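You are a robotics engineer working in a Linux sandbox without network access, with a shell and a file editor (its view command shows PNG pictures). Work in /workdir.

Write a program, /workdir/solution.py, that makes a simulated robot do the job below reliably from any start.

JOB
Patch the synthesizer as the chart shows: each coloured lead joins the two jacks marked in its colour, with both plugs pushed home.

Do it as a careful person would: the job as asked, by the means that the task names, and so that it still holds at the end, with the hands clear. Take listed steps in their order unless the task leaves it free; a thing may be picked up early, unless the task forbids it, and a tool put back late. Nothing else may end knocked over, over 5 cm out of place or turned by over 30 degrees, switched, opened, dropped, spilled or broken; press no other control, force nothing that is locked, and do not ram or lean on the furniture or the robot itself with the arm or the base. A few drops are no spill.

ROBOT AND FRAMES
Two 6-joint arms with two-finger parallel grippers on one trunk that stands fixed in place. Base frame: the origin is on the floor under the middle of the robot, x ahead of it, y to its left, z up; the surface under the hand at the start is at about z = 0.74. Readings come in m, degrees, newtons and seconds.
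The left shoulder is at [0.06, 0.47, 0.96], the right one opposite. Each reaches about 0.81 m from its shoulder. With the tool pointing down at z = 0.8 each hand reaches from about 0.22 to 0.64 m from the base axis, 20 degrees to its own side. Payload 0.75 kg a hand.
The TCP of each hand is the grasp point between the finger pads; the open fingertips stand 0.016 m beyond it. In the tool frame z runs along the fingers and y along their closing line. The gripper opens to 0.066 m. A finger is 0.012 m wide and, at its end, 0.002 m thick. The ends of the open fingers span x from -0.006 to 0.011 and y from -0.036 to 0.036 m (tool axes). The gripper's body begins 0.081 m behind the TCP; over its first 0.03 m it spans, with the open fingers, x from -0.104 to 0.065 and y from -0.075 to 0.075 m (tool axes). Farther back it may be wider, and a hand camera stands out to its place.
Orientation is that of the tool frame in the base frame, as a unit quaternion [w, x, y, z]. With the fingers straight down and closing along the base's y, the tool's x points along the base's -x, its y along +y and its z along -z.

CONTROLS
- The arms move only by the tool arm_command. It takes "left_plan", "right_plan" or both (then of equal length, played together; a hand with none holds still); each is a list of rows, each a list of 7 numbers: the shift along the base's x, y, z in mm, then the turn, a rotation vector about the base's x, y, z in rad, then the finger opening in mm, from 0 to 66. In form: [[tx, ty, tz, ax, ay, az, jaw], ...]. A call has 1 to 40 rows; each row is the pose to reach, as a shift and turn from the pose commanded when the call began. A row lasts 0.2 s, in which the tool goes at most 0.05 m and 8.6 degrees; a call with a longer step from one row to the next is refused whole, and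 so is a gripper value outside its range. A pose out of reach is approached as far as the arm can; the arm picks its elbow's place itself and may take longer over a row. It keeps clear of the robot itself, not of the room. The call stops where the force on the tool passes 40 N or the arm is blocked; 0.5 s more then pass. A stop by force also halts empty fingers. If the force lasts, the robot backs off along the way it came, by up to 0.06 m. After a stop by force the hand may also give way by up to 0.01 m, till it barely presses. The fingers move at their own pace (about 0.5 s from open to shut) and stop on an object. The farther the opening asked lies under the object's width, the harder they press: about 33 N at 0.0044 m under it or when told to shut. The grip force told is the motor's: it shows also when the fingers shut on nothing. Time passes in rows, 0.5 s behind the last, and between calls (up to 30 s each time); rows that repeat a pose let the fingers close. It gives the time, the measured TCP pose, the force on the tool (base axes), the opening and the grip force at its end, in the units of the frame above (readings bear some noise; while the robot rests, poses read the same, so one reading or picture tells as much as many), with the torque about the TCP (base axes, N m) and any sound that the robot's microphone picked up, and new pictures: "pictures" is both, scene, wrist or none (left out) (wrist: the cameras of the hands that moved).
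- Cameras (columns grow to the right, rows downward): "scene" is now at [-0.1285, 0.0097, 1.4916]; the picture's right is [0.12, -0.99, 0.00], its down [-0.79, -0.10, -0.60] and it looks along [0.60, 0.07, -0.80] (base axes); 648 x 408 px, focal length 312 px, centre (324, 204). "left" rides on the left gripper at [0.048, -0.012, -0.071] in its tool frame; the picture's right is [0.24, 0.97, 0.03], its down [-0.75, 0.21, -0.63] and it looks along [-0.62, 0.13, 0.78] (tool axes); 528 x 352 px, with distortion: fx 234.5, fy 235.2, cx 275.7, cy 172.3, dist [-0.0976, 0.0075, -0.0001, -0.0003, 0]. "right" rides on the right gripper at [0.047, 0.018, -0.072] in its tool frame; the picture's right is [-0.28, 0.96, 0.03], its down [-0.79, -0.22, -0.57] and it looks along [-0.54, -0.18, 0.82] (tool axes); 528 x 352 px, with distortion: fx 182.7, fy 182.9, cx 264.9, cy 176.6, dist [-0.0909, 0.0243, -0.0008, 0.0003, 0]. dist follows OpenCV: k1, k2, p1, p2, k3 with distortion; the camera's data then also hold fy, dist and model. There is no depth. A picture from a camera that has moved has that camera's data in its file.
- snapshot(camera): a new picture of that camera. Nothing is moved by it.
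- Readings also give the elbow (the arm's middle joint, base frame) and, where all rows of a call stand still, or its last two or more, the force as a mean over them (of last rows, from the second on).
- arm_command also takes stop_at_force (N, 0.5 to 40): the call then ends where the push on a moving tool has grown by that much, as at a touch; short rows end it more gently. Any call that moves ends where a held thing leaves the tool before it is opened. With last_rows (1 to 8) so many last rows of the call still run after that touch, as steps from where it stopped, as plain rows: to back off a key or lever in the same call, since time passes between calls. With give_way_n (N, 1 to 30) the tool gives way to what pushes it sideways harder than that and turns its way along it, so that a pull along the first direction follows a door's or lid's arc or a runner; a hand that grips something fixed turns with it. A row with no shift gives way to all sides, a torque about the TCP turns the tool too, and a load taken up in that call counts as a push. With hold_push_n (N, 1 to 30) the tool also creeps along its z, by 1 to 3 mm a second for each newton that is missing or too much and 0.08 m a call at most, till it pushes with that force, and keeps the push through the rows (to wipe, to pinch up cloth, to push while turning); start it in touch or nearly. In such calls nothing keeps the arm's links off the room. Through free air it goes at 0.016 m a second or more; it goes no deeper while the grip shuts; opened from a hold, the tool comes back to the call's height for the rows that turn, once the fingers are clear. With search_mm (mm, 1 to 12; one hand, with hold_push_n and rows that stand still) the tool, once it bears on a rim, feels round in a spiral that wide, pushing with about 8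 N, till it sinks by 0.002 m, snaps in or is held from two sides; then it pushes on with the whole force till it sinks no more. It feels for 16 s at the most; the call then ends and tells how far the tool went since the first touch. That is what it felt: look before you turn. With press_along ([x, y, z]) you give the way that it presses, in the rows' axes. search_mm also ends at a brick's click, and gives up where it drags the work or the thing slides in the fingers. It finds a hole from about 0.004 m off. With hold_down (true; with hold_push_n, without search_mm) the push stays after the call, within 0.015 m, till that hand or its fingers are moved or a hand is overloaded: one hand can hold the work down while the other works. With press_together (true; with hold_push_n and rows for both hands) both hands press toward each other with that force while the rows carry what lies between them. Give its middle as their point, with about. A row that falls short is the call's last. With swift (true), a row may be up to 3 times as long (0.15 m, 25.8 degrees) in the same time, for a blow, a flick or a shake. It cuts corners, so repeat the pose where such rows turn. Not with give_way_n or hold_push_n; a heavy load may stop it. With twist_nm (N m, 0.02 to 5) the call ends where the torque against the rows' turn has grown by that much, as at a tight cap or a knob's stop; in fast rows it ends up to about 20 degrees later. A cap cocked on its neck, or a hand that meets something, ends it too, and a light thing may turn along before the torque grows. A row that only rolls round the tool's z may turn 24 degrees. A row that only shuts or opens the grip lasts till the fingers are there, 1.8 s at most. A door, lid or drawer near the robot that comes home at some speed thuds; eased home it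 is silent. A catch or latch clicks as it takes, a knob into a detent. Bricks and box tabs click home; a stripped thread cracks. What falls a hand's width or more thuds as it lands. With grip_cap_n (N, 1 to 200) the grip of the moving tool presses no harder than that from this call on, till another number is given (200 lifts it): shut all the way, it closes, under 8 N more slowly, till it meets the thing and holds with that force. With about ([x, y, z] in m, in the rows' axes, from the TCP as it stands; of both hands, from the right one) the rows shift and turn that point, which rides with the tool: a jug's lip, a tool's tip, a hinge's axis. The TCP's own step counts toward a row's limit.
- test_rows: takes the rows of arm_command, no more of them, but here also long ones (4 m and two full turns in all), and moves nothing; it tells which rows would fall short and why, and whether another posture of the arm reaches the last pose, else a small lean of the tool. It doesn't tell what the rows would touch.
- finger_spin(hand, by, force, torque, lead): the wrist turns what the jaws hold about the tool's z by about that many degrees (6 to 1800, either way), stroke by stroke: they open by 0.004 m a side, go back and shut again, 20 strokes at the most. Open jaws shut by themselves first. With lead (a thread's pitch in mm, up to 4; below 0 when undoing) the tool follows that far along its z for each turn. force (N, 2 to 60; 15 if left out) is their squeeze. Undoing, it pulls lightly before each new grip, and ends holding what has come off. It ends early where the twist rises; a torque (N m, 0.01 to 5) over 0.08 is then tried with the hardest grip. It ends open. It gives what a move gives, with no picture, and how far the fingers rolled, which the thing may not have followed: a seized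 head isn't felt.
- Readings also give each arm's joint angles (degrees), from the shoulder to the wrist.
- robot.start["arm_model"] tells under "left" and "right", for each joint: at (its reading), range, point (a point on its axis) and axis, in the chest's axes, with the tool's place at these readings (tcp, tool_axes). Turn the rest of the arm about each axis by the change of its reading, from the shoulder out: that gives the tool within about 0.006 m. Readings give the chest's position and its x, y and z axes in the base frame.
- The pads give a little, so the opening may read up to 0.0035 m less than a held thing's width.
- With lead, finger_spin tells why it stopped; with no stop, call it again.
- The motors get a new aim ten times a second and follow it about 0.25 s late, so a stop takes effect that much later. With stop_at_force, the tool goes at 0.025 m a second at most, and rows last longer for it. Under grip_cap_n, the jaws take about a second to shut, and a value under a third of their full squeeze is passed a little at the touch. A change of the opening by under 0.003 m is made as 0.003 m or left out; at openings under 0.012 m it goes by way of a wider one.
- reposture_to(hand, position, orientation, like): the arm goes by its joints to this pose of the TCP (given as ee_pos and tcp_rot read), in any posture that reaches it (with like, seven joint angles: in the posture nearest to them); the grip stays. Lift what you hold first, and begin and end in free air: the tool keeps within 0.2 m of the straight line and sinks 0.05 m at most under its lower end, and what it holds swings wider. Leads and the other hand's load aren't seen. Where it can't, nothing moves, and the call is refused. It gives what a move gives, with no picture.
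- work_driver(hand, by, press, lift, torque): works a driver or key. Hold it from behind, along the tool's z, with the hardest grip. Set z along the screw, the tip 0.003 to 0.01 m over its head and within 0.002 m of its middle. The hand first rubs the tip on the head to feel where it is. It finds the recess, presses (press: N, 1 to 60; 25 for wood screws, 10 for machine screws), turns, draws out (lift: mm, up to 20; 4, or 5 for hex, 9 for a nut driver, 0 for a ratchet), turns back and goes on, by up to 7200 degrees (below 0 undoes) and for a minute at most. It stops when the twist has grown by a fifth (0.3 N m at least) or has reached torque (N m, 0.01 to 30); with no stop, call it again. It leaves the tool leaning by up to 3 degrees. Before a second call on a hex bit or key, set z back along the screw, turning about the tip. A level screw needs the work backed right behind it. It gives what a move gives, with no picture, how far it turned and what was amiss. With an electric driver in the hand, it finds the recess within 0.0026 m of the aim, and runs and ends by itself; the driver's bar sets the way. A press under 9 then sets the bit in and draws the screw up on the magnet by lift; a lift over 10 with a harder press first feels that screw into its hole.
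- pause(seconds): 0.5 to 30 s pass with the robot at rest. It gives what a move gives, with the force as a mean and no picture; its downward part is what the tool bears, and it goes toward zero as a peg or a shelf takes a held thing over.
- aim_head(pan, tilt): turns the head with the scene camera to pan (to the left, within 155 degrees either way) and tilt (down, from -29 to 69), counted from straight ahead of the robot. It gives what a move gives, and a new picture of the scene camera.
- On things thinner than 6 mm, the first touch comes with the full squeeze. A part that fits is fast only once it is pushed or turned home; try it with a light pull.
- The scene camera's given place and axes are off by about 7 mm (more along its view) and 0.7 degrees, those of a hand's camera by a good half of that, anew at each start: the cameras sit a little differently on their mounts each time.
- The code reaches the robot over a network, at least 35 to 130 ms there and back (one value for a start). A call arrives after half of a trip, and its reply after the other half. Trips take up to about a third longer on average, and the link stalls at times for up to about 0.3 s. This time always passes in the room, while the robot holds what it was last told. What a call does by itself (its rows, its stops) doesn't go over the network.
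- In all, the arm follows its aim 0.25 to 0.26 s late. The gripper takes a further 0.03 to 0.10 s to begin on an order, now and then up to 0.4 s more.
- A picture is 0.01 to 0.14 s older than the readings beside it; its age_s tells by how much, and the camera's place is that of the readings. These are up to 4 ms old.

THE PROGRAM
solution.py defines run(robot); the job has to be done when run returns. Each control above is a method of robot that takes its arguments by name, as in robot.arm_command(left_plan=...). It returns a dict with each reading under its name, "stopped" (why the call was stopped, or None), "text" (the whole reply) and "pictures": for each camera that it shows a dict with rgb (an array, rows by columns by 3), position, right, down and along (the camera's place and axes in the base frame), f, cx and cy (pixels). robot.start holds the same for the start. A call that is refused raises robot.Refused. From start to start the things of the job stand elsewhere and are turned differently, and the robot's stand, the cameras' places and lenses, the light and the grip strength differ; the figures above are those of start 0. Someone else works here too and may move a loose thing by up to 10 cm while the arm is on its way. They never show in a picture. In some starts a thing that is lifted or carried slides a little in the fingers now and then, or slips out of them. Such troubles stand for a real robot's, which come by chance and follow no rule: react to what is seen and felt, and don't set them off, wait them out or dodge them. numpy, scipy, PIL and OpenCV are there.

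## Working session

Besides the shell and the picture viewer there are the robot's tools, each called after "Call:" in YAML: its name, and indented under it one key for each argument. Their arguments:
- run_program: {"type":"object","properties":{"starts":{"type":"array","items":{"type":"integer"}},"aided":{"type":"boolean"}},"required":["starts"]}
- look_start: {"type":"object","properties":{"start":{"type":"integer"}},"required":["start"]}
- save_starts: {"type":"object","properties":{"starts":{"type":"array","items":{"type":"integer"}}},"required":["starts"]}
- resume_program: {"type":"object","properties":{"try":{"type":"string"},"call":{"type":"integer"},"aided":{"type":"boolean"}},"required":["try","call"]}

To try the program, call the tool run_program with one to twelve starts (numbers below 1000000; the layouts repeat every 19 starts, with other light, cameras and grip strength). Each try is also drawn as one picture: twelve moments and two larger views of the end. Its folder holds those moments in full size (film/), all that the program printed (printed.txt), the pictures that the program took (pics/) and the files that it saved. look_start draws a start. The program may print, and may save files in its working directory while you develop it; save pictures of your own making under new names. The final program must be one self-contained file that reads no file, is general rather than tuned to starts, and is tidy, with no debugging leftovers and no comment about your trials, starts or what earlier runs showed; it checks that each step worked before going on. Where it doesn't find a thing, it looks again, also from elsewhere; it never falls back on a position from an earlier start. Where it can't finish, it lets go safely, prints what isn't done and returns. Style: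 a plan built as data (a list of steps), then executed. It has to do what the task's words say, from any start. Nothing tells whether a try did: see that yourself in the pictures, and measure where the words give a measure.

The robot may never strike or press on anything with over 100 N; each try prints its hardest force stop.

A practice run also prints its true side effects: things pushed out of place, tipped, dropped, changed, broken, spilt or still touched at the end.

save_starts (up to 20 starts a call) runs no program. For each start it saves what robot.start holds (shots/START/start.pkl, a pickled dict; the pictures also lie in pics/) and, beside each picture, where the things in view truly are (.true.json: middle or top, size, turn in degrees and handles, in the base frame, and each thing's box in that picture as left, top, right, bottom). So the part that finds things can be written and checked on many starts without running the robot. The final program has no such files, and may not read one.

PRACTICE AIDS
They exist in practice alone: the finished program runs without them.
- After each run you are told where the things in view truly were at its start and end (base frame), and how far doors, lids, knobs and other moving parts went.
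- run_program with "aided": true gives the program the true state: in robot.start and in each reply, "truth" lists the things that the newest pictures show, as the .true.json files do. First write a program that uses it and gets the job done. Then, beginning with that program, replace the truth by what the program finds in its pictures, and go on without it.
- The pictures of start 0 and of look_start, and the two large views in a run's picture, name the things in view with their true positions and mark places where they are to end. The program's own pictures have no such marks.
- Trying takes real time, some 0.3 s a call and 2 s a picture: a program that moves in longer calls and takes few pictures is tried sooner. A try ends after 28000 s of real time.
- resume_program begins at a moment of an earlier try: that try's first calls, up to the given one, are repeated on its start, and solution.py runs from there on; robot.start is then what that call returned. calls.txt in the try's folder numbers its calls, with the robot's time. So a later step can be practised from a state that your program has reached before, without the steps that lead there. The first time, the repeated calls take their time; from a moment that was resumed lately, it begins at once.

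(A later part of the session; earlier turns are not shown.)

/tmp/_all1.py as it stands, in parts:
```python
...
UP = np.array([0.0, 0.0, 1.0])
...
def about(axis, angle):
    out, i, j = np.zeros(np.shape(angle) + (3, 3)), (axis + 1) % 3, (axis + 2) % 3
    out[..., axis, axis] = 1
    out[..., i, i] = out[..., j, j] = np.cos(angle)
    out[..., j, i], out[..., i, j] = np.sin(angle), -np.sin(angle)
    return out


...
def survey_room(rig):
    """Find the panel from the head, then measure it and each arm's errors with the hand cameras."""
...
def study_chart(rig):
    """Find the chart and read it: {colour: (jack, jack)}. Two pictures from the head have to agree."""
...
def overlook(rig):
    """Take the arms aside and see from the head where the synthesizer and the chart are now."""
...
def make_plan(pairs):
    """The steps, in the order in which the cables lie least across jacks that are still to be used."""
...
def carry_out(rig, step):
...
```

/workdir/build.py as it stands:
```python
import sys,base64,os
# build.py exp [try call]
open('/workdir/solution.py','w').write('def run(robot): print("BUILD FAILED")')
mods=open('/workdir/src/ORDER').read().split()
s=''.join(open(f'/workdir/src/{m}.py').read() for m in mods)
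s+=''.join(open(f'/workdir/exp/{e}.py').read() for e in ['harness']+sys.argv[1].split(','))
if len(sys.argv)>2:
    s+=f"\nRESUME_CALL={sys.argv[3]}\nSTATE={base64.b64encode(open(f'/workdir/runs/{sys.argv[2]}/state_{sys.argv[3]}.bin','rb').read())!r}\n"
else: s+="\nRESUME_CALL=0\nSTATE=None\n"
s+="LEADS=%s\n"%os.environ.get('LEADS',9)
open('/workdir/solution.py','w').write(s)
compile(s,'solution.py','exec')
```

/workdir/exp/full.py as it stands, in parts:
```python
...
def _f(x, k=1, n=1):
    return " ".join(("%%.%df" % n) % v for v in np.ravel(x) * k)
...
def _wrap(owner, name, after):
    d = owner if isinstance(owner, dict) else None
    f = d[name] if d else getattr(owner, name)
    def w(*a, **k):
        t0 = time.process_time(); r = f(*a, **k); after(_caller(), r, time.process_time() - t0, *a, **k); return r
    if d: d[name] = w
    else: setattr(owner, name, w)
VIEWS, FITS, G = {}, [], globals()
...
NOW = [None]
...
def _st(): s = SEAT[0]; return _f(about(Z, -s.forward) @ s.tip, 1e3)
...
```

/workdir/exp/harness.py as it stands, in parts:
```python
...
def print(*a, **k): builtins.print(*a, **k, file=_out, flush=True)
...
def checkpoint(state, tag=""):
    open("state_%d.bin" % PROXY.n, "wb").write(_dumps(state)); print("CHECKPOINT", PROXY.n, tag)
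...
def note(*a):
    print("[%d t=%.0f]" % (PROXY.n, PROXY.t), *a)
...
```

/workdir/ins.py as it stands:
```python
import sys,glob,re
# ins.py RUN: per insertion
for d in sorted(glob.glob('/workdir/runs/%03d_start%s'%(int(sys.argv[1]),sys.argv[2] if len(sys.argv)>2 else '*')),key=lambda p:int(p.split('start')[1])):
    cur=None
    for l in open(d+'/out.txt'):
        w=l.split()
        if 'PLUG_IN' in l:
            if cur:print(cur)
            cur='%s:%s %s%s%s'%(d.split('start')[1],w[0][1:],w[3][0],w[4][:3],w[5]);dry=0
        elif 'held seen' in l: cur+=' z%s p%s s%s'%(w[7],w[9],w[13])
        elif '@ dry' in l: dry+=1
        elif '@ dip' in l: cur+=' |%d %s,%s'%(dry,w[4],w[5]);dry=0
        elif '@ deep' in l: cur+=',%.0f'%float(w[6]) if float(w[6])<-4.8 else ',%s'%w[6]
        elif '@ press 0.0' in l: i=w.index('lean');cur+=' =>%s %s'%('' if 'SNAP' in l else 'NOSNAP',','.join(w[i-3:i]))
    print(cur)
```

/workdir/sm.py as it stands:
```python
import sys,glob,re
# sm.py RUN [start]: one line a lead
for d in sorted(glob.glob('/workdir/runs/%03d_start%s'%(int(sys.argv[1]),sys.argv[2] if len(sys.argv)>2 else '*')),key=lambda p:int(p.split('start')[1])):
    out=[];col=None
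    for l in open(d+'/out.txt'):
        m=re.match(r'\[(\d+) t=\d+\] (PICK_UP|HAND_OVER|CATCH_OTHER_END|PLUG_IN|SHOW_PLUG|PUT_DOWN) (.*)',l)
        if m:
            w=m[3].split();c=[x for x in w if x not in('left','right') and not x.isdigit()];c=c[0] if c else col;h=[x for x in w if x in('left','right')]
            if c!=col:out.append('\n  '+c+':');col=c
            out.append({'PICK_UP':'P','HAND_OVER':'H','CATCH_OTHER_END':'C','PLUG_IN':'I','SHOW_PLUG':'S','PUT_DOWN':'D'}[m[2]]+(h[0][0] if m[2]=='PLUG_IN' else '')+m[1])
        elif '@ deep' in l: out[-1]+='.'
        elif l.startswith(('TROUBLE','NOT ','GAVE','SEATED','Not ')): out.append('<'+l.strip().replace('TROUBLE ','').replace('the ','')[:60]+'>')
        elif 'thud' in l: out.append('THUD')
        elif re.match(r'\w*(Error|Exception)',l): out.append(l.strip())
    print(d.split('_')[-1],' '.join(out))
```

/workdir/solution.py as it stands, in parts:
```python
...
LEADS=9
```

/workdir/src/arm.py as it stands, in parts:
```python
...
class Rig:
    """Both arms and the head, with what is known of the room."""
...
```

```bash
cd /workdir && n=$(grep -n "^def _stroked" runs/028_start8/solution.py | cut -d: -f1); sed -n "$n,\$p" runs/028_start8/solution.py | cut -c1-260
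```

```text
def _stroked(who, r, dt, s, aside, h):
    note("  @", "dry" if h[-1] > 0 else "dip" if len(h) > 3 else "deep", _st(), "F", _f(s.rig.reply[s.arm.hand + "_force"], 1, 0))
    if len(h) == 3: s.rig.look(s.arm)
_wrap(Seating, "stroke", _stroked)
_wrap(Seating, "press", lambda who, r, dt, s, n, *a: note("  @ press", n[-1], a, "SNAP" * s.rig.snapped, _st(), "lean", _f((about(Z, -s.forward) @ (s.fix @ s.arm.tool @ s.arm.held)[:3, 2])[:2], 57.3), "F", _f(s.rig.reply[s.arm.hand + "_force"], 1, 0)))
def _announce(name):
    f = G[name]
    def w(rig, *a, **k):
        note(name.upper(), *[getattr(x, "hand", x) for x in a if isinstance(x, (str, int, Arm))]); return f(rig, *a, **k)
    G[name] = w
for _n in ("pick_up", "hand_over", "catch_other_end", "plug_in", "recover"): _announce(_n)
_advance = advance
def advance(rig, step, *a):
    NOW[0] = step.colour
    for arm in rig.arms: arm.picture = {**arm.picture, "rgb": arm.picture["rgb"] * 0}
    rig.head_picture = {**rig.head_picture, "rgb": rig.head_picture["rgb"] * 0}; rig.reply = {**rig.reply, "pictures": None}
    checkpoint((rig, PLAN)); return _advance(rig, step, *a)
def main(robot, state):
    global PLAN
    try:
        if state:
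            rig, PLAN = state
            for arm in rig.arms: arm.hold = arm.hold and min((BY_PIN, BY_BODY, READY), key=lambda h: abs(h.station - arm.hold.station))
        else:
            rig = Rig(robot); survey_room(rig); PLAN = make_plan(study_chart(rig))
        for step in PLAN[:LEADS]:
            if not carry_out(rig, step): print("GAVE UP", step.colour); break
        else: overlook(rig)
        print("SEATED", len(rig.room.seated))
    finally:
        pickle.dump((VIEWS, FITS), open("views.pkl", "wb"))

RESUME_CALL=0
STATE=None
LEADS=9
```

```bash
cd /workdir && cat >> exp/full.py <<'EOF'
_wrap(Seating, "stroke", _stroked)
_wrap(Seating, "press", lambda who, r, dt, s, n, *a: note("  @ press", n[-1], a, "SNAP" * s.rig.snapped, _st(), "lean", _f((about(Z, -s.forward) @ (s.fix @ s.arm.tool @ s.arm.held)[:3, 2])[:2], 57.3), "F", _f(s.rig.reply[s.arm.hand + "_force"], 1, 0)))
def _announce(name):
    f = G[name]
    def w(rig, *a, **k):
        note(name.upper(), *[getattr(x, "hand", x) for x in a if isinstance(x, (str, int, Arm))]); return f(rig, *a, **k)
    G[name] = w
for _n in ("pick_up", "hand_over", "catch_other_end", "plug_in", "recover", "show_plug"): _announce(_n)
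_advance = advance
def advance(rig, step, *a):
    NOW[0] = step.colour
    for arm in rig.arms: arm.picture = {**arm.picture, "rgb": arm.picture["rgb"] * 0}
    rig.head_picture = {**rig.head_picture, "rgb": rig.head_picture["rgb"] * 0}; rig.reply = {**rig.reply, "pictures": None}
    checkpoint((rig, PLAN)); return _advance(rig, step, *a)
def main(robot, state):
    global PLAN
    try:
        if state:
            rig, PLAN = state
        else:
            rig = Rig(robot); survey_room(rig); PLAN = make_plan(study_chart(rig))
        for step in PLAN[:LEADS]:
            if not carry_out(rig, step): print("GAVE UP", step.colour); break
        else: overlook(rig)
        print("SEATED", len(rig.room.seated))
    finally:
        pickle.dump((VIEWS, FITS), open("views.pkl", "wb"))
EOF
python build.py full && echo ok; cat src/plug.py src/colour.py
```

```text
ok


# A plug's frame has its origin in the body's front face and z toward the tip; nominal measures.
PIN_LENGTH, PIN_RADIUS, BODY_LENGTH, BODY_RADIUS, TAIL_LENGTH = 0.028, 0.003, 0.0255, 0.00665, 0.0365
CABLE_RADIUS, CABLE_LENGTH = 0.0021, 0.305
BODY_MIDDLE = np.array([0.0, 0.0, -BODY_LENGTH / 2])
LYING = np.array([0.02, 0.15, 0.001, 0.003, 0.003])    # doubt about a plug that lies flat with its x upward
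SIDE, FRONT, REAR = 0, 1, -1
WHOLE, BODY_ONLY, FRONT_ONLY, ENDS_ONLY = (0, 0), (0.001, 1), (-1, -0.007), (-0.022, -0.003)    # the stretch left out


def contour_marks():
    """Places on a plug's outline: (along the axis, radius, kind, sine of the angle round it, is coloured)."""
    marks = [(s, BODY_RADIUS, SIDE, 1, 1) for s in np.linspace(0.002 - BODY_LENGTH, -0.002, 8)]
    marks += [(-BODY_LENGTH - s, 0.00425 - 0.13 * s, SIDE, 1, 1) for s in (0.005, 0.007, 0.009)]
    marks += [(0, BODY_RADIUS, FRONT, sine, 1) for sine in (0.1, 0.3, 0.62, 0.72, 0.82)]
    marks += [(-BODY_LENGTH, BODY_RADIUS, REAR, sine, 1) for sine in (0.76, 0.84)]
    marks += [(s, PIN_RADIUS, SIDE, 1, 0) for s in np.linspace(0.009, PIN_LENGTH - 0.003, 6)]
    marks += [(PIN_LENGTH, 0.0018, FRONT, sine, 0) for sine in (0.15, 0.45)]
    return np.vstack([marks, np.array(marks) * [1, 1, 1, -1, 1]])


MARKS = contour_marks()
COLOURED, TIP = MARKS[:, 4] > 0, MARKS[:, 0] == PIN_LENGTH
PINCHED = np.abs(MARKS[:, 0] + 0.01) < 0.009                         # hidden by the fingers that hold the body
SHADED = 0.8 * ((MARKS[:, 0] == 0) & (np.abs(MARKS[:, 3]) > 0.5))    # the front face may be too dark to show its colour


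def outline(eye, points, axes, size, marks):
    """For plugs seen from `eye`: the marks' places and their outward directions across the line of sight."""
    along, radius, kind, sine = marks[:, 0] * size, marks[:, 1] * size, marks[:, 2], marks[:, 3]
    to_eye = eye - points
    height = np.sum(to_eye * axes, axis=1, keepdims=True)
    near = to_eye - height * axes
    distance = np.maximum(np.linalg.norm(near, axis=1, keepdims=True), 0.01)
    near = near / distance
    near_rim = (kind * (along - height) > 0) | ((along == 0) & (np.abs(sine) < 0.5))
    cosine = np.where(kind == SIDE, radius / distance, np.sqrt(1 - sine ** 2) * np.where(near_rim, 1, -1))
    sine = np.sign(sine) * np.sqrt(1 - cosine ** 2)
    near, across, axes = near[:, None], np.cross(axes, near)[:, None], axes[:, None]
    radial = cosine[..., None] * near + sine[..., None] * across
    places = points[:, None] + along[:, None] * axes + radius[:, None] * radial
    sight = places - eye
    rim = unit(np.sum(sight * radial, -1, keepdims=True) * axes - np.sum(sight * axes, -1, keepdims=True) * radial)
    rim *= np.sign(np.sum(rim * axes, -1, keepdims=True)) * kind[:, None]
    return places, np.where((kind == SIDE)[:, None], radial, rim)


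def varied(plug, changes):
    """Places and axes of a plug after (tilt to x, tilt to y, shift x, y, z) in its own frame, about its body."""
    tilt = length(changes[:, :2])[:, None]
    axes = np.hstack([changes[:, :2] * np.sinc(tilt / np.pi), np.cos(tilt)]) @ plug[:3, :3].T
    return apply(plug, changes[:, 2:] + BODY_MIDDLE) - axes * BODY_MIDDLE[2], axes


def varied_pose(plug, change):
    points, axes = varied(plug, change[None])
    return pose(frame(axes[0], plug[:3, 0]), points[0])


class Shot:
    """A view made ready for finding the plugs of one colour by the part of them that shows."""

    def __init__(self, view, tint, colour, size, part=WHOLE):
        self.view, self.tint, self.size, self.colour, self.part = view, tint, size, colour, part
        self.image = cv2.GaussianBlur(view.rgb.astype(np.float32), (0, 0), 0.7)
        self.like = tint.likeness(self.image, colour)
        self.layers = np.dstack([np.sqrt(self.image + 10), self.like])

    def shows(self, stations):
        return (stations <= self.part[0]) | (stations >= self.part[1])

    def scores(self, points, axes):
        """From 0 to 1: how much of each plug's outline is an edge, with the lead's colour inside the body."""
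        def core(*stations):
            stations = np.array(stations)[self.shows(np.array(stations)), None] * self.size
            return sample(self.like, self.view.project(points[:, None] + stations * axes[:, None])).mean(axis=1)

        some = np.nonzero(self.shows(MARKS[:, 0]))[0][1::2]
        places, outward = outline(self.view.eye, points, axes, self.size, MARKS[some])
        step = np.maximum(0.0016, 1.2 * length(points - self.view.eye) / self.view.f[0])[:, None, None]
        inner, outer = (sample(self.layers, self.view.project(places + way * step * outward)) for way in (-1, 1))
        contrast = np.sum((inner[..., :3] - outer[..., :3]) ** 2, axis=-1)
        contrast = contrast / (contrast + 0.7)
        border = contrast if self.colour == "white" else 0.25 * contrast + 0.75 * (1 - outer[..., 3])
        body = (np.maximum(inner[..., 3], SHADED[some]) * border)[:, COLOURED[some]].mean(axis=1)
        body = (0.75 * body + 0.25) * core(-0.033, -0.028, -0.02, -0.012, -0.005)
        if self.part is BODY_ONLY:
            return body
        pin = 0.5 * contrast[:, ~(COLOURED | TIP)[some]].mean(axis=1) + 0.5 * contrast[:, TIP[some]].mean(axis=1)
        bare = 1 - 0.3 * core(0.012, 0.018, 0.024) * (self.colour != "white")
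        return body * bare * (1 + (pin - 0.8) * (0.8 if self.part is FRONT_ONLY else 0.2))

    def edges(self, plug, reach):
        """Edges near the outline: places, outward directions, how far out each lies, a pixel's size there, trust."""
        places, outward = (a[0] for a in outline(self.view.eye, plug[None, :3, 3], plug[None, :3, 2], self.size, MARKS))
        pixels = self.view.project(places)
        normals = self.view.project(places + 0.001 * outward) - pixels
        scale = 0.001 / (np.linalg.norm(normals, axis=1) + 1e-6)
        offsets = np.arange(-14, 15) * 0.5
        lines = sample(np.dstack([self.image, self.like]), pixels[:, None] + offsets[:, None] * unit(normals)[:, None])
        slope = np.linalg.norm(lines[:, 5:-3, :3] - lines[:, 3:-5, :3], axis=-1)
        inner = np.maximum(lines[:, :-8, 3], SHADED[:, None])
        outer = lines[:, 8:, 3] * (0.3 if self.colour == "white" else 0.9)
        fitting = np.where(COLOURED[:, None], inner * (1 - outer), 0.5)
        peaks = (slope > np.roll(slope, 1, axis=1)) & (slope >= np.roll(slope, -1, axis=1))
        merit = peaks * fitting * slope ** 2 / (slope ** 2 + 100) * np.exp(-0.5 * (offsets[4:-4] / reach) ** 2)
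        rows, best = np.arange(len(MARKS)), 1 + np.argmax(merit[:, 1:-1], axis=1)
        found = offsets[4 + best] + 0.5 * vertex(slope[rows, best - 1], slope[rows, best], slope[rows, best + 1])
        seen = self.view.inside(pixels, 5) & (self.view.depth(places) > 0.02) & self.shows(MARKS[:, 0])
        return places, outward, found * scale, scale, merit[rows, best] * seen * ~(PINCHED & (self.part is BODY_ONLY))


def search_plug(shots, guess, spread):
    """The change to a guessed plug pose that best matches the shots; `spread` is the guess's doubt."""
    dice, eye = np.random.default_rng(0), apply(inverse(guess), shots[0].view.eye)
    changes = dice.normal(size=(5000 if max(spread[2:]) > 0.01 else 1200, 5)) * spread * 1.3
    step = np.minimum(spread, [0.2, 0.2, 0.003, 0.003, 0.003])
    for shrink in (1.0, 0.6, 0.4, 0.3, 0.2, 0.15, 0.0):
        merit = np.mean([shot.scores(*varied(guess, changes)) for shot in shots], axis=0)
        best = changes[np.argsort(0.008 * np.sum((changes / spread) ** 2, axis=1) - merit)[:20]]
        changes = np.repeat(best, 14, axis=0) + dice.normal(size=(280, 5)) * step * shrink
        changes[:, 2:] += unit(changes[:, 2:] - eye) * dice.normal(size=(280, 1)) * min(spread[2:]) * shrink * 1.5
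        changes = np.vstack([best, changes])
    return best[0]


def refine_plug(shots, guess, spread, change, slack=0.001):
    """Fit the outline to the edges. All shots but the first may be out of place by `slack`."""
    doubt = np.r_[spread, np.tile([0.25, slack, slack, slack], len(shots))]
    doubt[6:9] = 1e-6
    values = np.r_[change, np.zeros(4 * len(shots))]
    plug, shifts = varied_pose(guess, change), np.random.default_rng(0).normal(size=(200, 3)) * 1.5
    for first, shot in zip(range(10, len(values), 4), shots[1:]):
        merit = shot.scores(plug[:3, 3] + shifts * slack, np.tile(plug[:3, 2], (len(shifts), 1))) - 0.015 * dot(shifts, shifts)
        values[first:first + 3] = shifts[np.argmax(merit)] * slack
    for reach in (3.0, 3.0, 2.0, 2.0, 1.3, 1.0, 1.0):
        plug = varied_pose(guess, values[:5])
        axis = plug[:3, 2]
        spins = np.cross(axis, varied(guess, values[:5] + 1e-4 * np.eye(5)[:2])[1]) / 1e-4
        firmness, pull = np.diag(doubt ** -2.0), -values / doubt ** 2
        for first, shot in zip(range(5, len(values), 4), shots):
            shown = shifted(plug, values[first + 1:first + 4])
            places, outward, miss, scale, trust = shot.edges(shown, reach)
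            slope = np.zeros((len(MARKS), len(values)))
            slope[:, :2], slope[:, 2:5] = np.cross(places - apply(shown, BODY_MIDDLE), outward) @ spins.T, outward @ guess[:3, :3]
            slope[:, first], slope[:, first + 1:first + 4] = scale * COLOURED, outward
            miss = miss - values[first] * slope[:, first]
            trust = trust * (COLOURED | TIP | (reach < 1.5) | (shot.part is not WHOLE))
            weight = trust / (0.4 * scale) ** 2 / (1 + (miss / scale / (0.5 * reach)) ** 2)
            firmness, pull = firmness + slope.T * weight @ slope, pull + slope.T * weight @ miss
        values = values + np.linalg.solve(firmness, pull)
    return varied_pose(guess, values[:5])


def find_plug(shots, guess, spread, slack=0.001):
    """The pose of the plug near a guess, and how well each shot shows it."""
    spread = np.asarray(spread, float)
    plug = refine_plug(shots, guess, spread, search_plug(shots[:1] if slack > 0.002 else shots, guess, spread), slack)
    return plug, [float(shot.scores(plug[None, :3, 3], plug[None, :3, 2])[0]) for shot in shots]


# Lead colours as places in the chroma plane (toward red, toward yellow-green) of a white-balanced picture.
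PALETTE = {"red": (0.66, 0.04), "orange": (0.60, 0.26), "yellow": (0.45, 0.50), "green": (-0.22, 0.42),
           "teal": (-0.53, -0.01), "blue": (-0.40, -0.38), "purple": (0.0, -0.41), "pink": (0.31, -0.12),
           "white": (0.0, 0.0)}


def chroma(rgb):
    rgb = np.asarray(rgb, np.float32)
    plane = np.array([[1.0, 0.0], [-0.5, 0.866], [-0.5, -0.866]], np.float32)
    return rgb @ plane / np.hypot(rgb.max(axis=-1, keepdims=True), 25)


class Tint:
    """How one camera renders white and the table."""

    def __init__(self):
        self.whites, self.tables = [], []
        self.gain, self.table = np.ones(3, np.float32), np.array([0.22, 0.2])

    def learn(self, view, panel, size):
        def colours(points):
            points = apply(panel, points.reshape(-1, 3) * size)
            pixels = view.project(points)
            values = sample(view.rgb, pixels[view.inside(pixels) & (view.depth(points) > 0)]).astype(np.float32)
            return values[np.argsort(values.sum(axis=1))]

        face = colours(sheet(np.arange(-0.055, 0.068, 0.0015), np.arange(-0.15, 0.15, 0.0015)))
        self.whites.append(unit(face[int(0.85 * len(face)):int(0.98 * len(face))].mean(axis=0)))
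        white = np.median(self.whites, axis=0)
        self.gain = (white.mean() / white).astype(np.float32)
        beside = np.r_[-0.34:-0.2:0.01, 0.2:0.34:0.01]
        table = colours(sheet(np.arange(-0.14, 0.1, 0.01), beside, -CASE_HEIGHT))
        table = table[(table.max(axis=1) > 90) & (table.max(axis=1) < 250)]
        if len(table) > 60:
            self.tables.append(np.median(table, axis=0))
            self.table = np.median(chroma(np.array(self.tables) * self.gain), axis=0)

    def likeness(self, rgb, colour):
        """From 0 to 1: how much each pixel looks like this lead (None: any lead) and not like another or the table."""
        rgb = rgb * self.gain
        shades = np.array(list(PALETTE.values()) + [self.table, self.table * 1.2], np.float32)
        votes = np.exp((chroma(rgb) @ shades.T - 0.5 * np.sum(shades ** 2, axis=1)) / 0.011)
        mine = votes[..., list(PALETTE).index(colour)] if colour else votes[..., :len(PALETTE)].sum(axis=-1)
        share = mine / votes.sum(axis=-1)
        return share * np.clip(rgb.max(axis=-1) / 50 - 1, 0, 1) if colour == "white" else share
```

Call:
run_program:
  starts: [0,2,3,5,6,8]

```text
start 0: the program ran to its end; ended at 1564 s after 1075 calls; force stops 0; side effects: none; picture: runs/029_start0/film.png
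truly, at the start (base frame, m): red patch lead middle [0.455, -0.305, 0.743]; red plug middle [0.41, -0.213, 0.747], turned 5.0 degrees; red plug middle [0.47, -0.182, 0.747], turned 179.0 degrees; orange patch lead middle [0.455, 0.467, 0.743]; orange plug middle [0.398, 0.38, 0.747], turned -9.0 degrees; orange plug middle [0.447, 0.344, 0.747], turned 147.0 degrees; yellow patch lead middle [0.321, 0.441, 0.743]; yellow plug middle [0.33, 0.324, 0.747], turned -169.0 degrees; yellow plug middle [0.383, 0.348, 0.747], turned -158.0 degrees; green patch lead middle [0.613, 0.449, 0.743]; green plug middle [0.578, 0.348, 0.747], turned 162.0 degrees; green plug middle [0.593, 0.337, 0.747], turned 15.0 degrees; teal patch lead middle [0.677, 0.425, 0.743]; teal plug middle [0.637, 0.321, 0.747], turned 75.0 degrees; teal plug middle [0.688, 0.31, 0.747], turned 171.0 degrees; blue patch lead middle [0.501, -0.273, 0.745]
truly, at the end (base frame, m): red patch lead middle [0.605, 0.194, 0.863]; red plug middle [0.57, 0.221, 0.803], turned 116.0 degrees; red plug middle [0.562, 0.139, 0.803], turned -113.0 degrees; orange patch lead middle [0.551, 0.143, 0.832]; orange plug middle [0.559, 0.098, 0.806], turned 151.0 degrees; orange plug middle [0.525, 0.225, 0.803], turned 154.0 degrees; yellow patch lead middle [0.526, 0.146, 0.83]; yellow plug middle [0.566, 0.18, 0.803], turned 80.0 degrees; yellow plug middle [0.517, 0.143, 0.803], turned 89.0 degrees; green patch lead middle [0.538, 0.081, 0.825]; green plug middle [0.472, 0.147, 0.803], turned 169.0 degrees; green plug middle [0.555, 0.057, 0.803], turned 91.0 degrees; teal patch lead middle [0.512, 0.045, 0.831]; teal plug middle [0.514, 0.102, 0.803], turned 146.0 degrees; teal plug middle [0.506, 0.02,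 0.803], turned 104.0 degrees; blue patch lead middle [0.47, 0.088, 0.825]

start 2: the program ran to its end; ended at 1419 s after 1002 calls; force stops 0; side effects: patch white b is still touched; picture: runs/029_start2/film.png
truly, at the start (base frame, m): red patch lead middle [0.448, -0.234, 0.751]; red plug middle [0.421, -0.122, 0.756], turned 122.0 degrees; red plug middle [0.457, -0.119, 0.756], turned 145.0 degrees; orange patch lead middle [0.334, 0.571, 0.753]; orange plug middle [0.336, 0.463, 0.756], turned 12.0 degrees; orange plug middle [0.384, 0.459, 0.756], turned 17.0 degrees; yellow patch lead middle [0.277, 0.495, 0.751]; yellow plug middle [0.225, 0.397, 0.756], turned 164.0 degrees; yellow plug middle [0.29, 0.373, 0.756], turned 161.0 degrees; green patch lead middle [0.51, 0.528, 0.751]; green plug middle [0.481, 0.424, 0.756], turned 177.0 degrees; green plug middle [0.52, 0.407, 0.756], turned 5.0 degrees; teal patch lead middle [0.627, 0.496, 0.751]; teal plug middle [0.637, 0.386, 0.756], turned 34.0 degrees; teal plug middle [0.707, 0.401, 0.756], turned -157.0 degrees; blue patch lead middle [0.496, -0.244, 0.751]
truly, at the end (base frame, m): red patch lead middle [0.525, 0.286, 0.86]; red plug middle [0.478, 0.308, 0.817], turned 124.0 degrees; red plug middle [0.485, 0.218, 0.817], turned -91.0 degrees; orange patch lead middle [0.497, 0.263, 0.861]; orange plug middle [0.429, 0.305, 0.817], turned -175.0 degrees; yellow patch lead middle [0.505, 0.21, 0.889]; yellow plug middle [0.436, 0.214, 0.817], turned 97.0 degrees; yellow plug middle [0.482, 0.263, 0.817], turned 111.0 degrees; green patch lead middle [0.411, 0.155, 0.838]; green plug middle [0.492, 0.128, 0.817], turned -162.0 degrees; green plug middle [0.386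, 0.21, 0.817], turned -161.0 degrees; teal patch lead middle [0.404, 0.12, 0.874]; teal plug middle [0.439, 0.169, 0.817], turned 157.0 degrees; teal plug middle [0.446, 0.079, 0.817], turned 150.0 degrees; blue patch lead middle [0.364, 0.138, 0.864]; blue plug middle [0.39, 0.165, 0.817], turned 165.0 degrees

start 3: the program ran to its end; ended at 216 s after 149 calls; force stops 5, the hardest at 40 N; side effects: patch red b is still touched; patch red is still touched; picture: runs/029_start3/film.png
truly, at the start (base frame, m): red patch lead middle [0.265, -0.342, 0.748]; red plug middle [0.336, -0.243, 0.752], turned -24.0 degrees; red plug middle [0.358, -0.292, 0.752], turned -55.0 degrees; orange patch lead middle [0.465, 0.433, 0.748]; orange plug middle [0.418, 0.333, 0.752], turned 121.0 degrees; orange plug middle [0.441, 0.319, 0.752], turned -6.0 degrees; yellow patch lead middle [0.363, 0.347, 0.748]; yellow plug middle [0.31, 0.246, 0.752], turned -4.0 degrees; yellow plug middle [0.344, 0.235, 0.752], turned -7.0 degrees; green patch lead middle [0.583, 0.421, 0.748]; green plug middle [0.547, 0.323, 0.752], turned 172.0 degrees; green plug middle [0.562, 0.304, 0.752], turned 2.0 degrees; teal patch lead middle [0.694, 0.382, 0.748]; teal plug middle [0.658, 0.266, 0.752], turned -4.0 degrees; teal plug middle [0.729, 0.274, 0.752], turned 12.0 degrees; blue patch lead middle [0.405, -0.334, 0.748]
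truly, at the end (base frame, m): red patch lead middle [0.383, 0.204, 0.979]; red plug middle [0.442, 0.212, 0.811], turned 137.0 degrees; red plug middle [0.373, 0.129, 1.002], turned -128.0 degrees; orange patch lead middle [0.465, 0.433, 0.748]; orange plug middle [0.418, 0.333, 0.752], turned 121.0 degrees; orange plug middle [0.441, 0.319, 0.752], turned -6.0 degrees; yellow patch lead middle [0.36, 0.346, 0.748]; yellow plug middle [0.3, 0.25, 0.752], turned 155.0 degrees; yellow plug middle [0.314, 0.244, 0.752], turned 145.0 degrees; green patch lead middle [0.583, 0.421, 0.748]; green plug middle [0.547, 0.323, 0.752], turned 172.0 degrees; green plug middle [0.562, 0.304, 0.752], turned 2.0 degrees; teal patch lead middle [0.694, 0.382, 0.748]; teal plug middle [0.658, 0.266, 0.752], turned -4.0 degrees; teal plug middle [0.729, 0.274, 0.752], turned 12.0 degrees; blue patch lead middle [0.407, -0.336, 0.748]

start 5: the program ran to its end; ended at 1363 s after 991 calls; force stops 0; side effects: patch white a is still touched; patch white is still touched; picture: runs/029_start5/film.png
truly, at the start (base frame, m): red patch lead middle [0.265, -0.309, 0.741]; red plug middle [0.313, -0.209, 0.744], turned -33.0 degrees; red plug middle [0.338, -0.227, 0.744], turned -35.0 degrees; orange patch lead middle [0.328, 0.419, 0.742]; orange plug middle [0.32, 0.303, 0.745], turned 149.0 degrees; orange plug middle [0.361, 0.321, 0.744], turned 5.0 degrees; yellow patch lead middle [0.264, 0.425, 0.742]; yellow plug middle [0.252, 0.346, 0.744], turned 14.0 degrees; yellow plug middle [0.233, 0.308, 0.744], turned -50.0 degrees; green patch lead middle [0.512, 0.401, 0.74]; green plug middle [0.479, 0.295, 0.744], turned 3.0 degrees; green plug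 middle [0.515, 0.292, 0.744], turned 161.0 degrees; teal patch lead middle [0.698, 0.289, 0.74]; teal plug middle [0.591, 0.235, 0.744], turned -41.0 degrees; teal plug middle [0.663, 0.183, 0.744], turned 3.0 degrees; blue patch lead middle [0.407, -0.35, 0.74]
truly, at the end (base frame, m): red patch lead middle [0.426, 0.114, 0.82]; orange patch lead middle [0.431, 0.136, 0.848]; orange plug middle [0.352, 0.153, 0.797], turned -170.0 degrees; yellow patch lead middle [0.443, 0.105, 0.856]; yellow plug middle [0.371, 0.077, 0.797], turned 73.0 degrees; green patch lead middle [0.414, 0.075, 0.859]; green plug middle [0.329, 0.067, 0.797], turned 38.0 degrees; teal patch lead middle [0.403, 0.02, 0.832]; teal plug middle [0.398, -0.038, 0.797], turned 101.0 degrees; teal plug middle [0.38, 0.039, 0.797], turned -37.0 degrees; blue patch lead middle [0.404, 0.051, 0.84]; blue plug middle [0.338, 0.028, 0.797], turned 100.0 degrees; blue plug middle [0.389, 0.0, 0.797], turned 73.0 degrees; purple patch lead middle [0.42, 0.02, 0.851]; purple plug middle [0.44, -0.028, 0.797], turned 104.0 degrees; purple plug middle [0.347, -0.01, 0.797], turned 154.0 degrees

start 6: the program ran to its end; ended at 316 s after 219 calls; force stops 0; side effects: patch orange a is still touched; picture: runs/029_start6/film.png
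truly, at the start (base frame, m): red patch lead middle [0.449, -0.342, 0.739]; red plug middle [0.407, -0.229, 0.743], turned -174.0 degrees; red plug middle [0.477, -0.231, 0.743], turned 176.0 degrees; orange patch lead middle [0.453, 0.454, 0.741]; orange plug middle [0.403, 0.357, 0.743], turned 168.0 degrees; orange plug middle [0.442, 0.334, 0.743], turned 169.0 degrees; yellow patch lead middle [0.348, 0.415, 0.742]; yellow plug middle [0.292, 0.299, 0.744], turned -161.0 degrees; yellow plug middle [0.316, 0.346, 0.743], turned 114.0 degrees; green patch lead middle [0.572, 0.447, 0.739]; green plug middle [0.536, 0.345, 0.743], turned 6.0 degrees; green plug middle [0.585, 0.326, 0.743], turned 173.0 degrees; teal patch lead middle [0.658, 0.366, 0.739]; teal plug middle [0.664, 0.248, 0.743], turned 19.0 degrees; teal plug middle [0.731, 0.275, 0.743], turned -167.0 degrees; blue patch lead middle [0.663, -0.227, 0.739]
truly, at the end (base frame, m): red patch lead middle [0.449, 0.139, 0.834]; red plug middle [0.48, 0.102, 0.803], turned -91.0 degrees; red plug middle [0.478, 0.189, 0.803], turned 112.0 degrees; orange patch lead middle [0.444, 0.031, 1.132]; orange plug middle [0.402, 0.036, 1.224], turned 102.0 degrees; orange plug middle [0.453, 0.021, 0.939], turned 27.0 degrees; yellow patch lead middle [0.348, 0.415, 0.742]; yellow plug middle [0.292, 0.299, 0.744], turned -161.0 degrees; yellow plug middle [0.316, 0.346, 0.743], turned 114.0 degrees; green patch lead middle [0.572, 0.447, 0.739]; green plug middle [0.536, 0.345, 0.743], turned 6.0 degrees; green plug middle [0.585, 0.326, 0.743], turned 173.0 degrees; teal patch lead middle [0.658, 0.366, 0.739]; teal plug middle [0.664, 0.248, 0.743], turned 19.0 degrees; teal plug middle [0.731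, 0.275, 0.743], turned -167.0 degrees; blue patch lead middle [0.665, -0.222, 0.739]

start 8: the program ran to its end; ended at 1437 s after 994 calls; force stops 0; side effects: patch white a is still touched; patch white is still touched; picture: runs/029_start8/film.png
truly, at the start (base frame, m): red patch lead middle [0.378, -0.221, 0.736]; red plug middle [0.386, -0.148, 0.742], turned 87.0 degrees; red plug middle [0.379, -0.096, 0.739], turned 20.0 degrees; orange patch lead middle [0.4, 0.467, 0.736]; orange plug middle [0.377, 0.359, 0.739], turned 174.0 degrees; orange plug middle [0.413, 0.357, 0.739], turned 26.0 degrees; yellow patch lead middle [0.371, 0.397, 0.736]; yellow plug middle [0.288, 0.311, 0.739], turned -35.0 degrees; yellow plug middle [0.362, 0.287, 0.739], turned -23.0 degrees; green patch lead middle [0.538, 0.528, 0.737]; green plug middle [0.559, 0.439, 0.739], turned -75.0 degrees; green plug middle [0.528, 0.428, 0.739], turned -154.0 degrees; teal patch lead middle [0.639, 0.393, 0.736]; teal plug middle [0.537, 0.31, 0.739], turned -38.0 degrees; teal plug middle [0.724, 0.295, 0.739], turned -136.0 degrees; blue patch lead middle [0.392, -0.339, 0.736]
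truly, at the end (base frame, m): red patch lead middle [0.522, 0.19, 0.819]; orange patch lead middle [0.509, 0.19, 0.835]; yellow patch lead middle [0.492, 0.132, 0.848]; green patch lead middle [0.439, 0.108, 0.814]; teal patch lead middle [0.457, 0.062, 0.826]; teal plug middle [0.419, 0.046, 0.792], turned 91.0 degrees; blue patch lead middle [0.427, 0.141, 0.832]; blue plug middle [0.389, 0.129, 0.792], turned 147.0 degrees; purple patch lead middle [0.429, 0.106, 0.834]; purple plug middle [0.383, 0.091, 0.792], turned 170.0 degrees; pink patch lead middle [0.445, 0.058, 0.874]; pink plug middle [0.377, 0.052, 0.792], turned 107.0 degrees; pink plug middle [0.455, 0.001, 0.792], turned 99.0 degrees; white patch lead middle [0.372, -0.104, 1.085]; white plug middle [0.334, -0.099, 1.166], turned 100.0 degrees; white plug middle [0.388, -0.12, 0.903], turned 28.0 degrees
```

```bash
cd /workdir && python sm.py 29 && python ins.py 29 | cut -c1-140
```

```text
start0 
  red: P74 H89 C101 Il117. H136 Il148. 
  orange: P169 H184 H194 C206 Il222. H239 Il251.. 
  yellow: P284 H299 H309 C321 Il337. H359 Il371. 
  green: P395 <left hand missed plug> P412 <left hand missed plug> P429 <left hand missed plug> P446 H461 H471 C483 Il499. H518 Il530. 
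  blue: P554 H569 C581 Il597. H616 Il628. 
  purple: P652 H667 C679 Il695. H717 Il729. 
  teal: P751 H766 H776 C788 Il804. H828 Il840. 
  pink: P861 H880 H890 C902 Ir918. H937 Ir949. 
  white: P972 H987 C999 Ir1023. H1042 Ir1054. <SEATED 18>
start2 
  red: P74 H89 C101 Il125. H146 Il158. 
  orange: P177 H204 H214 C226 Il242. H264 Il276. 
  yellow: P297 H312 H322 C334 Il350. H372 Il384. 
  green: P405 H420 H430 C442 Il458. H476 Il488. 
  blue: P511 H526 C538 Il554. H575 Il587. 
  purple: P607 H622 C634 Il650. <NOT SNAPPED purple 20> H677 Il689. 
  teal: P708 H723 H733 C745 Il761. H782 Il794. 
  pink: P816 H831 C843 <right hand missed plug> C877 Il893. H912 Il924. 
  white: P946 H965 <right hand does not see white plug> H970 <right hand does not see white plug> H975 <right hand does not see white plug> H980 <right hand does not see white plug> H985 H997 <left hand does not see white plug> <GAVE UP white> <SEATED 16>
start3 
  red: P74 H89 C101 Il117. H134 <a move was stopped: stopped in row 11 (left hand): force on > H137 <a move was stopped: stopped in row 5 (left hand): force on t> H140 <a move was stopped: stopped in row 5 (left hand): force on t> H143 <a move was stopped: stopped in row 5 (left hand): force on t> H146 <a move was stopped: stopped in row 4 (left hand): force on t> <GAVE UP red> <SEATED 1>
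start5 
  red: P74 H89 C101 Il117. H139 Il151. 
  orange: P171 H186 H196 C208 Il224. H244 Il256. 
  yellow: P276 H291 H301 C313 Il329. H348 Il360. 
  green: P379 H394 C406 Ir422. H438 Ir450. 
  blue: P469 H484 H494 C506 Ir522. H542 Ir554. 
  purple: P574 H589 H599 C611 Ir627. H648 Ir660. 
  teal: P683 H698 C710 Ir726. H745 Ir757. 
  pink: P780 H795 H805 C817 Ir833. H849 Ir861. 
  white: P880 H895 C907 <left hand missed plug> C925 <left hand missed plug> C951 <left hand does not see white plug> C955 <left hand missed plug> C973 <left hand missed plug> <GAVE UP white> <SEATED 16>
start6 
  red: P74 H89 C101 Il125. H142 Il154. 
  orange: P175 H194 <right hand does not see orange plug> H199 <right hand does not see orange plug> H204 <right hand does not see orange plug> H209 <right hand does not see orange plug> H214 <right hand does not see orange plug> <GAVE UP orange> <SEATED 2>
start8 
  red: P74 H89 C101 Il117. H135 Il147. 
  orange: P171 H186 H196 C208 Il224. H245 Il257. 
  yellow: P276 H291 H301 C313 Il329. H352 Il364. 
  green: P387 H402 H412 <left arm cannot go straight there> H415 C427 Il443. H462 Il474. 
  blue: P494 H509 C521 Il537.. H563 Il575. 
  purple: P599 H614 C626 Il642. H660 Il672. 
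  teal: P691 H710 <right hand missed plug> H719 <right hand missed plug> H728 <right hand missed plug> H737 <right hand missed plug> H746 H756 C768 Il784. H803 Il815. 
  pink: P837 H852 H862 <right arm cannot go straight there> H865 C877 Ir893. H914 Ir926. 
  white: P945 H960 <right arm cannot go straight there> H965 C977 <left hand does not see white plug> C981 <left hand does not see white plug> C986 <left hand does not see white plug> C990 <left hand does not see white plug> <GAVE UP white> <SEATED 16>
0:117 lred0 z25.0 p22.1 s0.1 |3 0.5,-0.8,-8 => -1.3,-0.4,-28.5
0:148 lred2 z26.2 p22.4 s0.1 |1 0.6,-0.6,-11 => -0.9,-0.7,-28.9
0:222 lora8 z25.7 p20.2 s0.0 |1 0.1,-0.1,-9 => -0.8,-0.1,-28.2
0:251 lora3 z25.1 p21.2 s0.0 |1 2.7,-0.7,0.4 |5 1.7,0.1,-10 => 0.2,-0.3,-30.9
0:337 lyel1 z25.4 p19.3 s0.0 |4 0.9,0.0,-8 => -0.3,0.3,-27.9
0:371 lyel10 z25.0 p23.7 s0.0 |5 1.1,0.2,-16 => -0.7,-0.5,-29.1
0:499 lgre18 z24.9 p20.8 s0.2 |2 -0.3,-0.1,-7 => -0.3,0.2,-29.1
0:530 lgre4 z23.7 p23.8 s0.1 |5 -0.2,-1.1,-8 => -1.5,-0.1,-28.2
0:597 lblu19 z24.6 p22.6 s0.1 |2 -0.1,0.8,-15 => -0.6,0.4,-28.4
0:628 lblu12 z24.7 p21.8 s0.0 |5 0.0,0.4,-8 => -0.5,0.1,-29.0
0:695 lpur20 z24.4 p22.1 s0.1 |5 -0.3,-1.8,-7 => -0.4,-0.3,-26.8
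0:729 lpur5 z23.7 p31.9 s0.0 |2 -1.1,-0.1,-9 => -1.3,-0.1,-27.8
0:804 ltea11 z23.9 p19.9 s0.1 |3 0.4,0.4,-10 => -0.2,-0.0,-30.2
0:840 ltea13 z26.1 p22.0 s0.2 |3 0.6,-0.2,-9 => -1.3,0.2,-28.7
0:918 rpin6 z24.4 p27.8 s0.1 |2 -0.8,0.3,-9 => -1.2,0.2,-28.1
0:949 rpin21 z25.3 p25.3 s0.1 |5 1.2,-0.7,-10 => -0.7,-0.4,-29.4
0:1023 rwhi7 z21.2 p20.1 s0.3 |3 0.5,0.3,-10 => -1.6,0.3,-27.3
0:1054 rwhi22 z24.7 p23.0 s0.0 |1 -0.6,-0.5,-10 => -1.2,0.2,-28.5
2:125 lred0 z25.6 p23.3 s0.1 |1 -0.4,-0.5,-12 => -1.1,0.0,-31.9
2:158 lred2 z24.9 p22.8 s0.1 |1 0.5,0.2,-11 => -0.7,0.3,-31.2
2:242 lora8 z25.6 p23.3 s0.1 |5 -0.1,-0.2,-12 => -1.3,0.4,-31.1
2:276 lora3 z23.9 p23.7 s0.0 |1 0.5,0.1,-7 => -1.1,0.5,-31.2
2:350 lyel1 z24.9 p20.6 s0.1 |3 -0.5,-0.1,-9 => -1.5,0.6,-31.2
2:384 lyel10 z24.2 p22.4 s0.1 |1 0.0,0.6,-12 => -0.8,0.5,-31.6
2:458 lgre18 z24.5 p22.8 s0.2 |1 0.3,-0.5,-8 => -0.0,0.2,-31.2
2:488 lgre4 z23.9 p23.9 s0.1 |5 0.4,0.4,-7 => -0.8,0.2,-31.3
2:554 lblu19 z24.3 p22.2 s0.0 |3 -0.3,-0.1,-12 => 0.2,-0.7,-32.1
2:587 lblu12 z24.4 p23.5 s0.0 |1 0.2,0.4,-7 => -0.9,0.1,-31.6
2:650 lpur20 z23.0 p21.8 s0.2 |1 -0.2,-0.4,-8 =>NOSNAP 0.2,-0.3,-35.4
2:689 lpur5 z23.8 p25.1 s0.5 |1 0.1,-0.3,-9 => -1.0,0.2,-31.2
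2:761 ltea11 z24.3 p19.8 s0.0 |4 1.0,-0.9,-16 => -1.4,-0.2,-31.6
2:794 ltea13 z24.4 p22.6 s0.2 |4 -0.1,-0.6,-7 => -0.6,-0.1,-31.7
2:893 lpin21 z23.2 p22.2 s0.1 |1 0.0,0.0,-14 => 0.0,0.2,-31.9
2:924 lpin6 z21.7 p26.1 s0.1 |3 -0.3,-0.5,-10 => -0.3,0.4,-31.7
3:117 lred0 z25.4 p23.7 s0.0 |1 1.1,0.1,-14 => -0.3,0.5,-30.4
5:117 lred0 z26.2 p22.3 s0.0 |2 0.7,-2.3,-6 => 0.2,0.1,-35.9
5:151 lred2 z24.3 p23.1 s0.0 |1 0.2,-0.7,-8 => -0.7,-0.7,-27.9
5:224 lora8 z25.3 p22.8 s0.0 |3 0.1,-1.3,-8 => -0.6,0.1,-27.6
5:256 lora3 z25.2 p21.5 s0.1 |2 -0.2,-0.1,-9 => -1.1,-0.1,-27.1
5:329 lyel1 z25.5 p22.5 s0.0 |3 0.6,-0.9,-9 => -1.0,-0.5,-27.9
5:360 lyel10 z24.0 p23.4 s0.1 |2 1.8,-0.7,-8 => -0.8,0.1,-27.5
5:422 rgre4 z25.0 p22.7 s0.0 |1 0.4,-0.3,-14 => -1.4,0.4,-26.9
5:450 rgre18 z26.1 p22.4 s0.0 |1 -0.3,-0.6,-8 => -0.9,-0.2,-28.7
5:522 rblu12 z24.8 p23.0 s0.0 |5 0.8,-0.6,-11 => -0.3,-0.1,-28.4
5:554 rblu19 z26.6 p23.5 s0.1 |4 2.2,-0.6,-16 => -0.3,-0.3,-27.9
5:627 rpur5 z25.4 p22.5 s0.1 |5 2.5,0.3,-6 => -0.2,0.1,-27.7
5:660 rpur20 z25.1 p21.4 s0.1 |5 1.0,0.3,-10 => 0.1,0.3,-28.4
5:726 rtea13 z25.0 p23.5 s0.1 |4 0.7,0.7,-7 => -0.8,-0.0,-27.9
5:757 rtea11 z24.4 p17.8 s0.2 |5 1.2,1.1,-16 => -0.4,-0.5,-28.3
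5:833 rpin6 z25.3 p25.2 s0.1 |1 0.7,-0.3,-7 => -0.2,0.1,-28.2
5:861 rpin21 z26.2 p21.7 s0.0 |1 0.4,-0.1,-8 => -0.4,-0.1,-27.5
6:125 lred0 z25.3 p22.0 s0.0 |1 0.1,0.2,-12 => -0.9,0.1,-30.5
6:154 lred2 z24.6 p22.0 s0.1 |3 0.4,-0.9,-10 => -0.6,0.3,-30.4
8:117 lred0 z26.0 p20.5 s0.1 |1 0.2,0.1,-13 => -1.2,-1.2,-27.0
8:147 lred2 z23.7 p23.3 s0.1 |3 -0.2,0.6,-9 => -0.8,-0.1,-27.3
8:224 lora8 z25.3 p21.0 s0.0 |4 -0.5,0.1,-8 => -0.8,-0.7,-27.4
8:257 lora3 z23.9 p20.8 s0.1 |1 -0.1,0.6,-15 => -1.3,0.0,-26.8
8:329 lyel1 z26.5 p20.1 s0.1 |4 0.6,0.5,-14 => -0.6,-0.4,-27.3
8:364 lyel10 z26.0 p20.8 s0.1 |5 1.8,0.2,-8 => -0.7,-0.8,-26.5
8:443 lgre18 z24.7 p21.8 s0.1 |3 -0.0,-0.3,-15 => -0.3,-0.2,-27.2
8:474 lgre4 z23.3 p21.3 s0.1 |1 -0.4,-0.2,-7 => -1.2,0.2,-27.1
8:537 lblu19 z24.1 p20.9 s0.0 |1 0.0,2.0,-4.1 |3 0.3,-1.3,-10 => -1.4,-0.7,-25.4
8:575 lblu12 z24.8 p21.1 s0.1 |4 -0.2,-0.7,-15 => -1.1,-0.2,-26.5
8:642 lpur20 z26.0 p20.0 s0.0 |2 -0.3,-0.2,-12 => -0.2,-0.3,-26.7
8:672 lpur5 z25.3 p22.7 s0.2 |2 0.5,-1.1,-9 => -0.8,0.5,-27.3
8:784 ltea11 z25.1 p19.3 s0.0 |1 -0.1,-0.8,-14 => -0.5,-0.1,-27.1
8:815 ltea13 z25.1 p23.2 s0.1 |2 0.0,-0.2,-9 => -0.9,0.1,-27.1
8:893 rpin6 z25.0 p24.1 s0.1 |5 1.8,-0.5,-8 => -0.9,0.3,-26.7
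8:926 rpin21 z25.0 p20.5 s0.0 |1 -0.4,-0.5,-12 => -0.6,-0.0,-26.8
```

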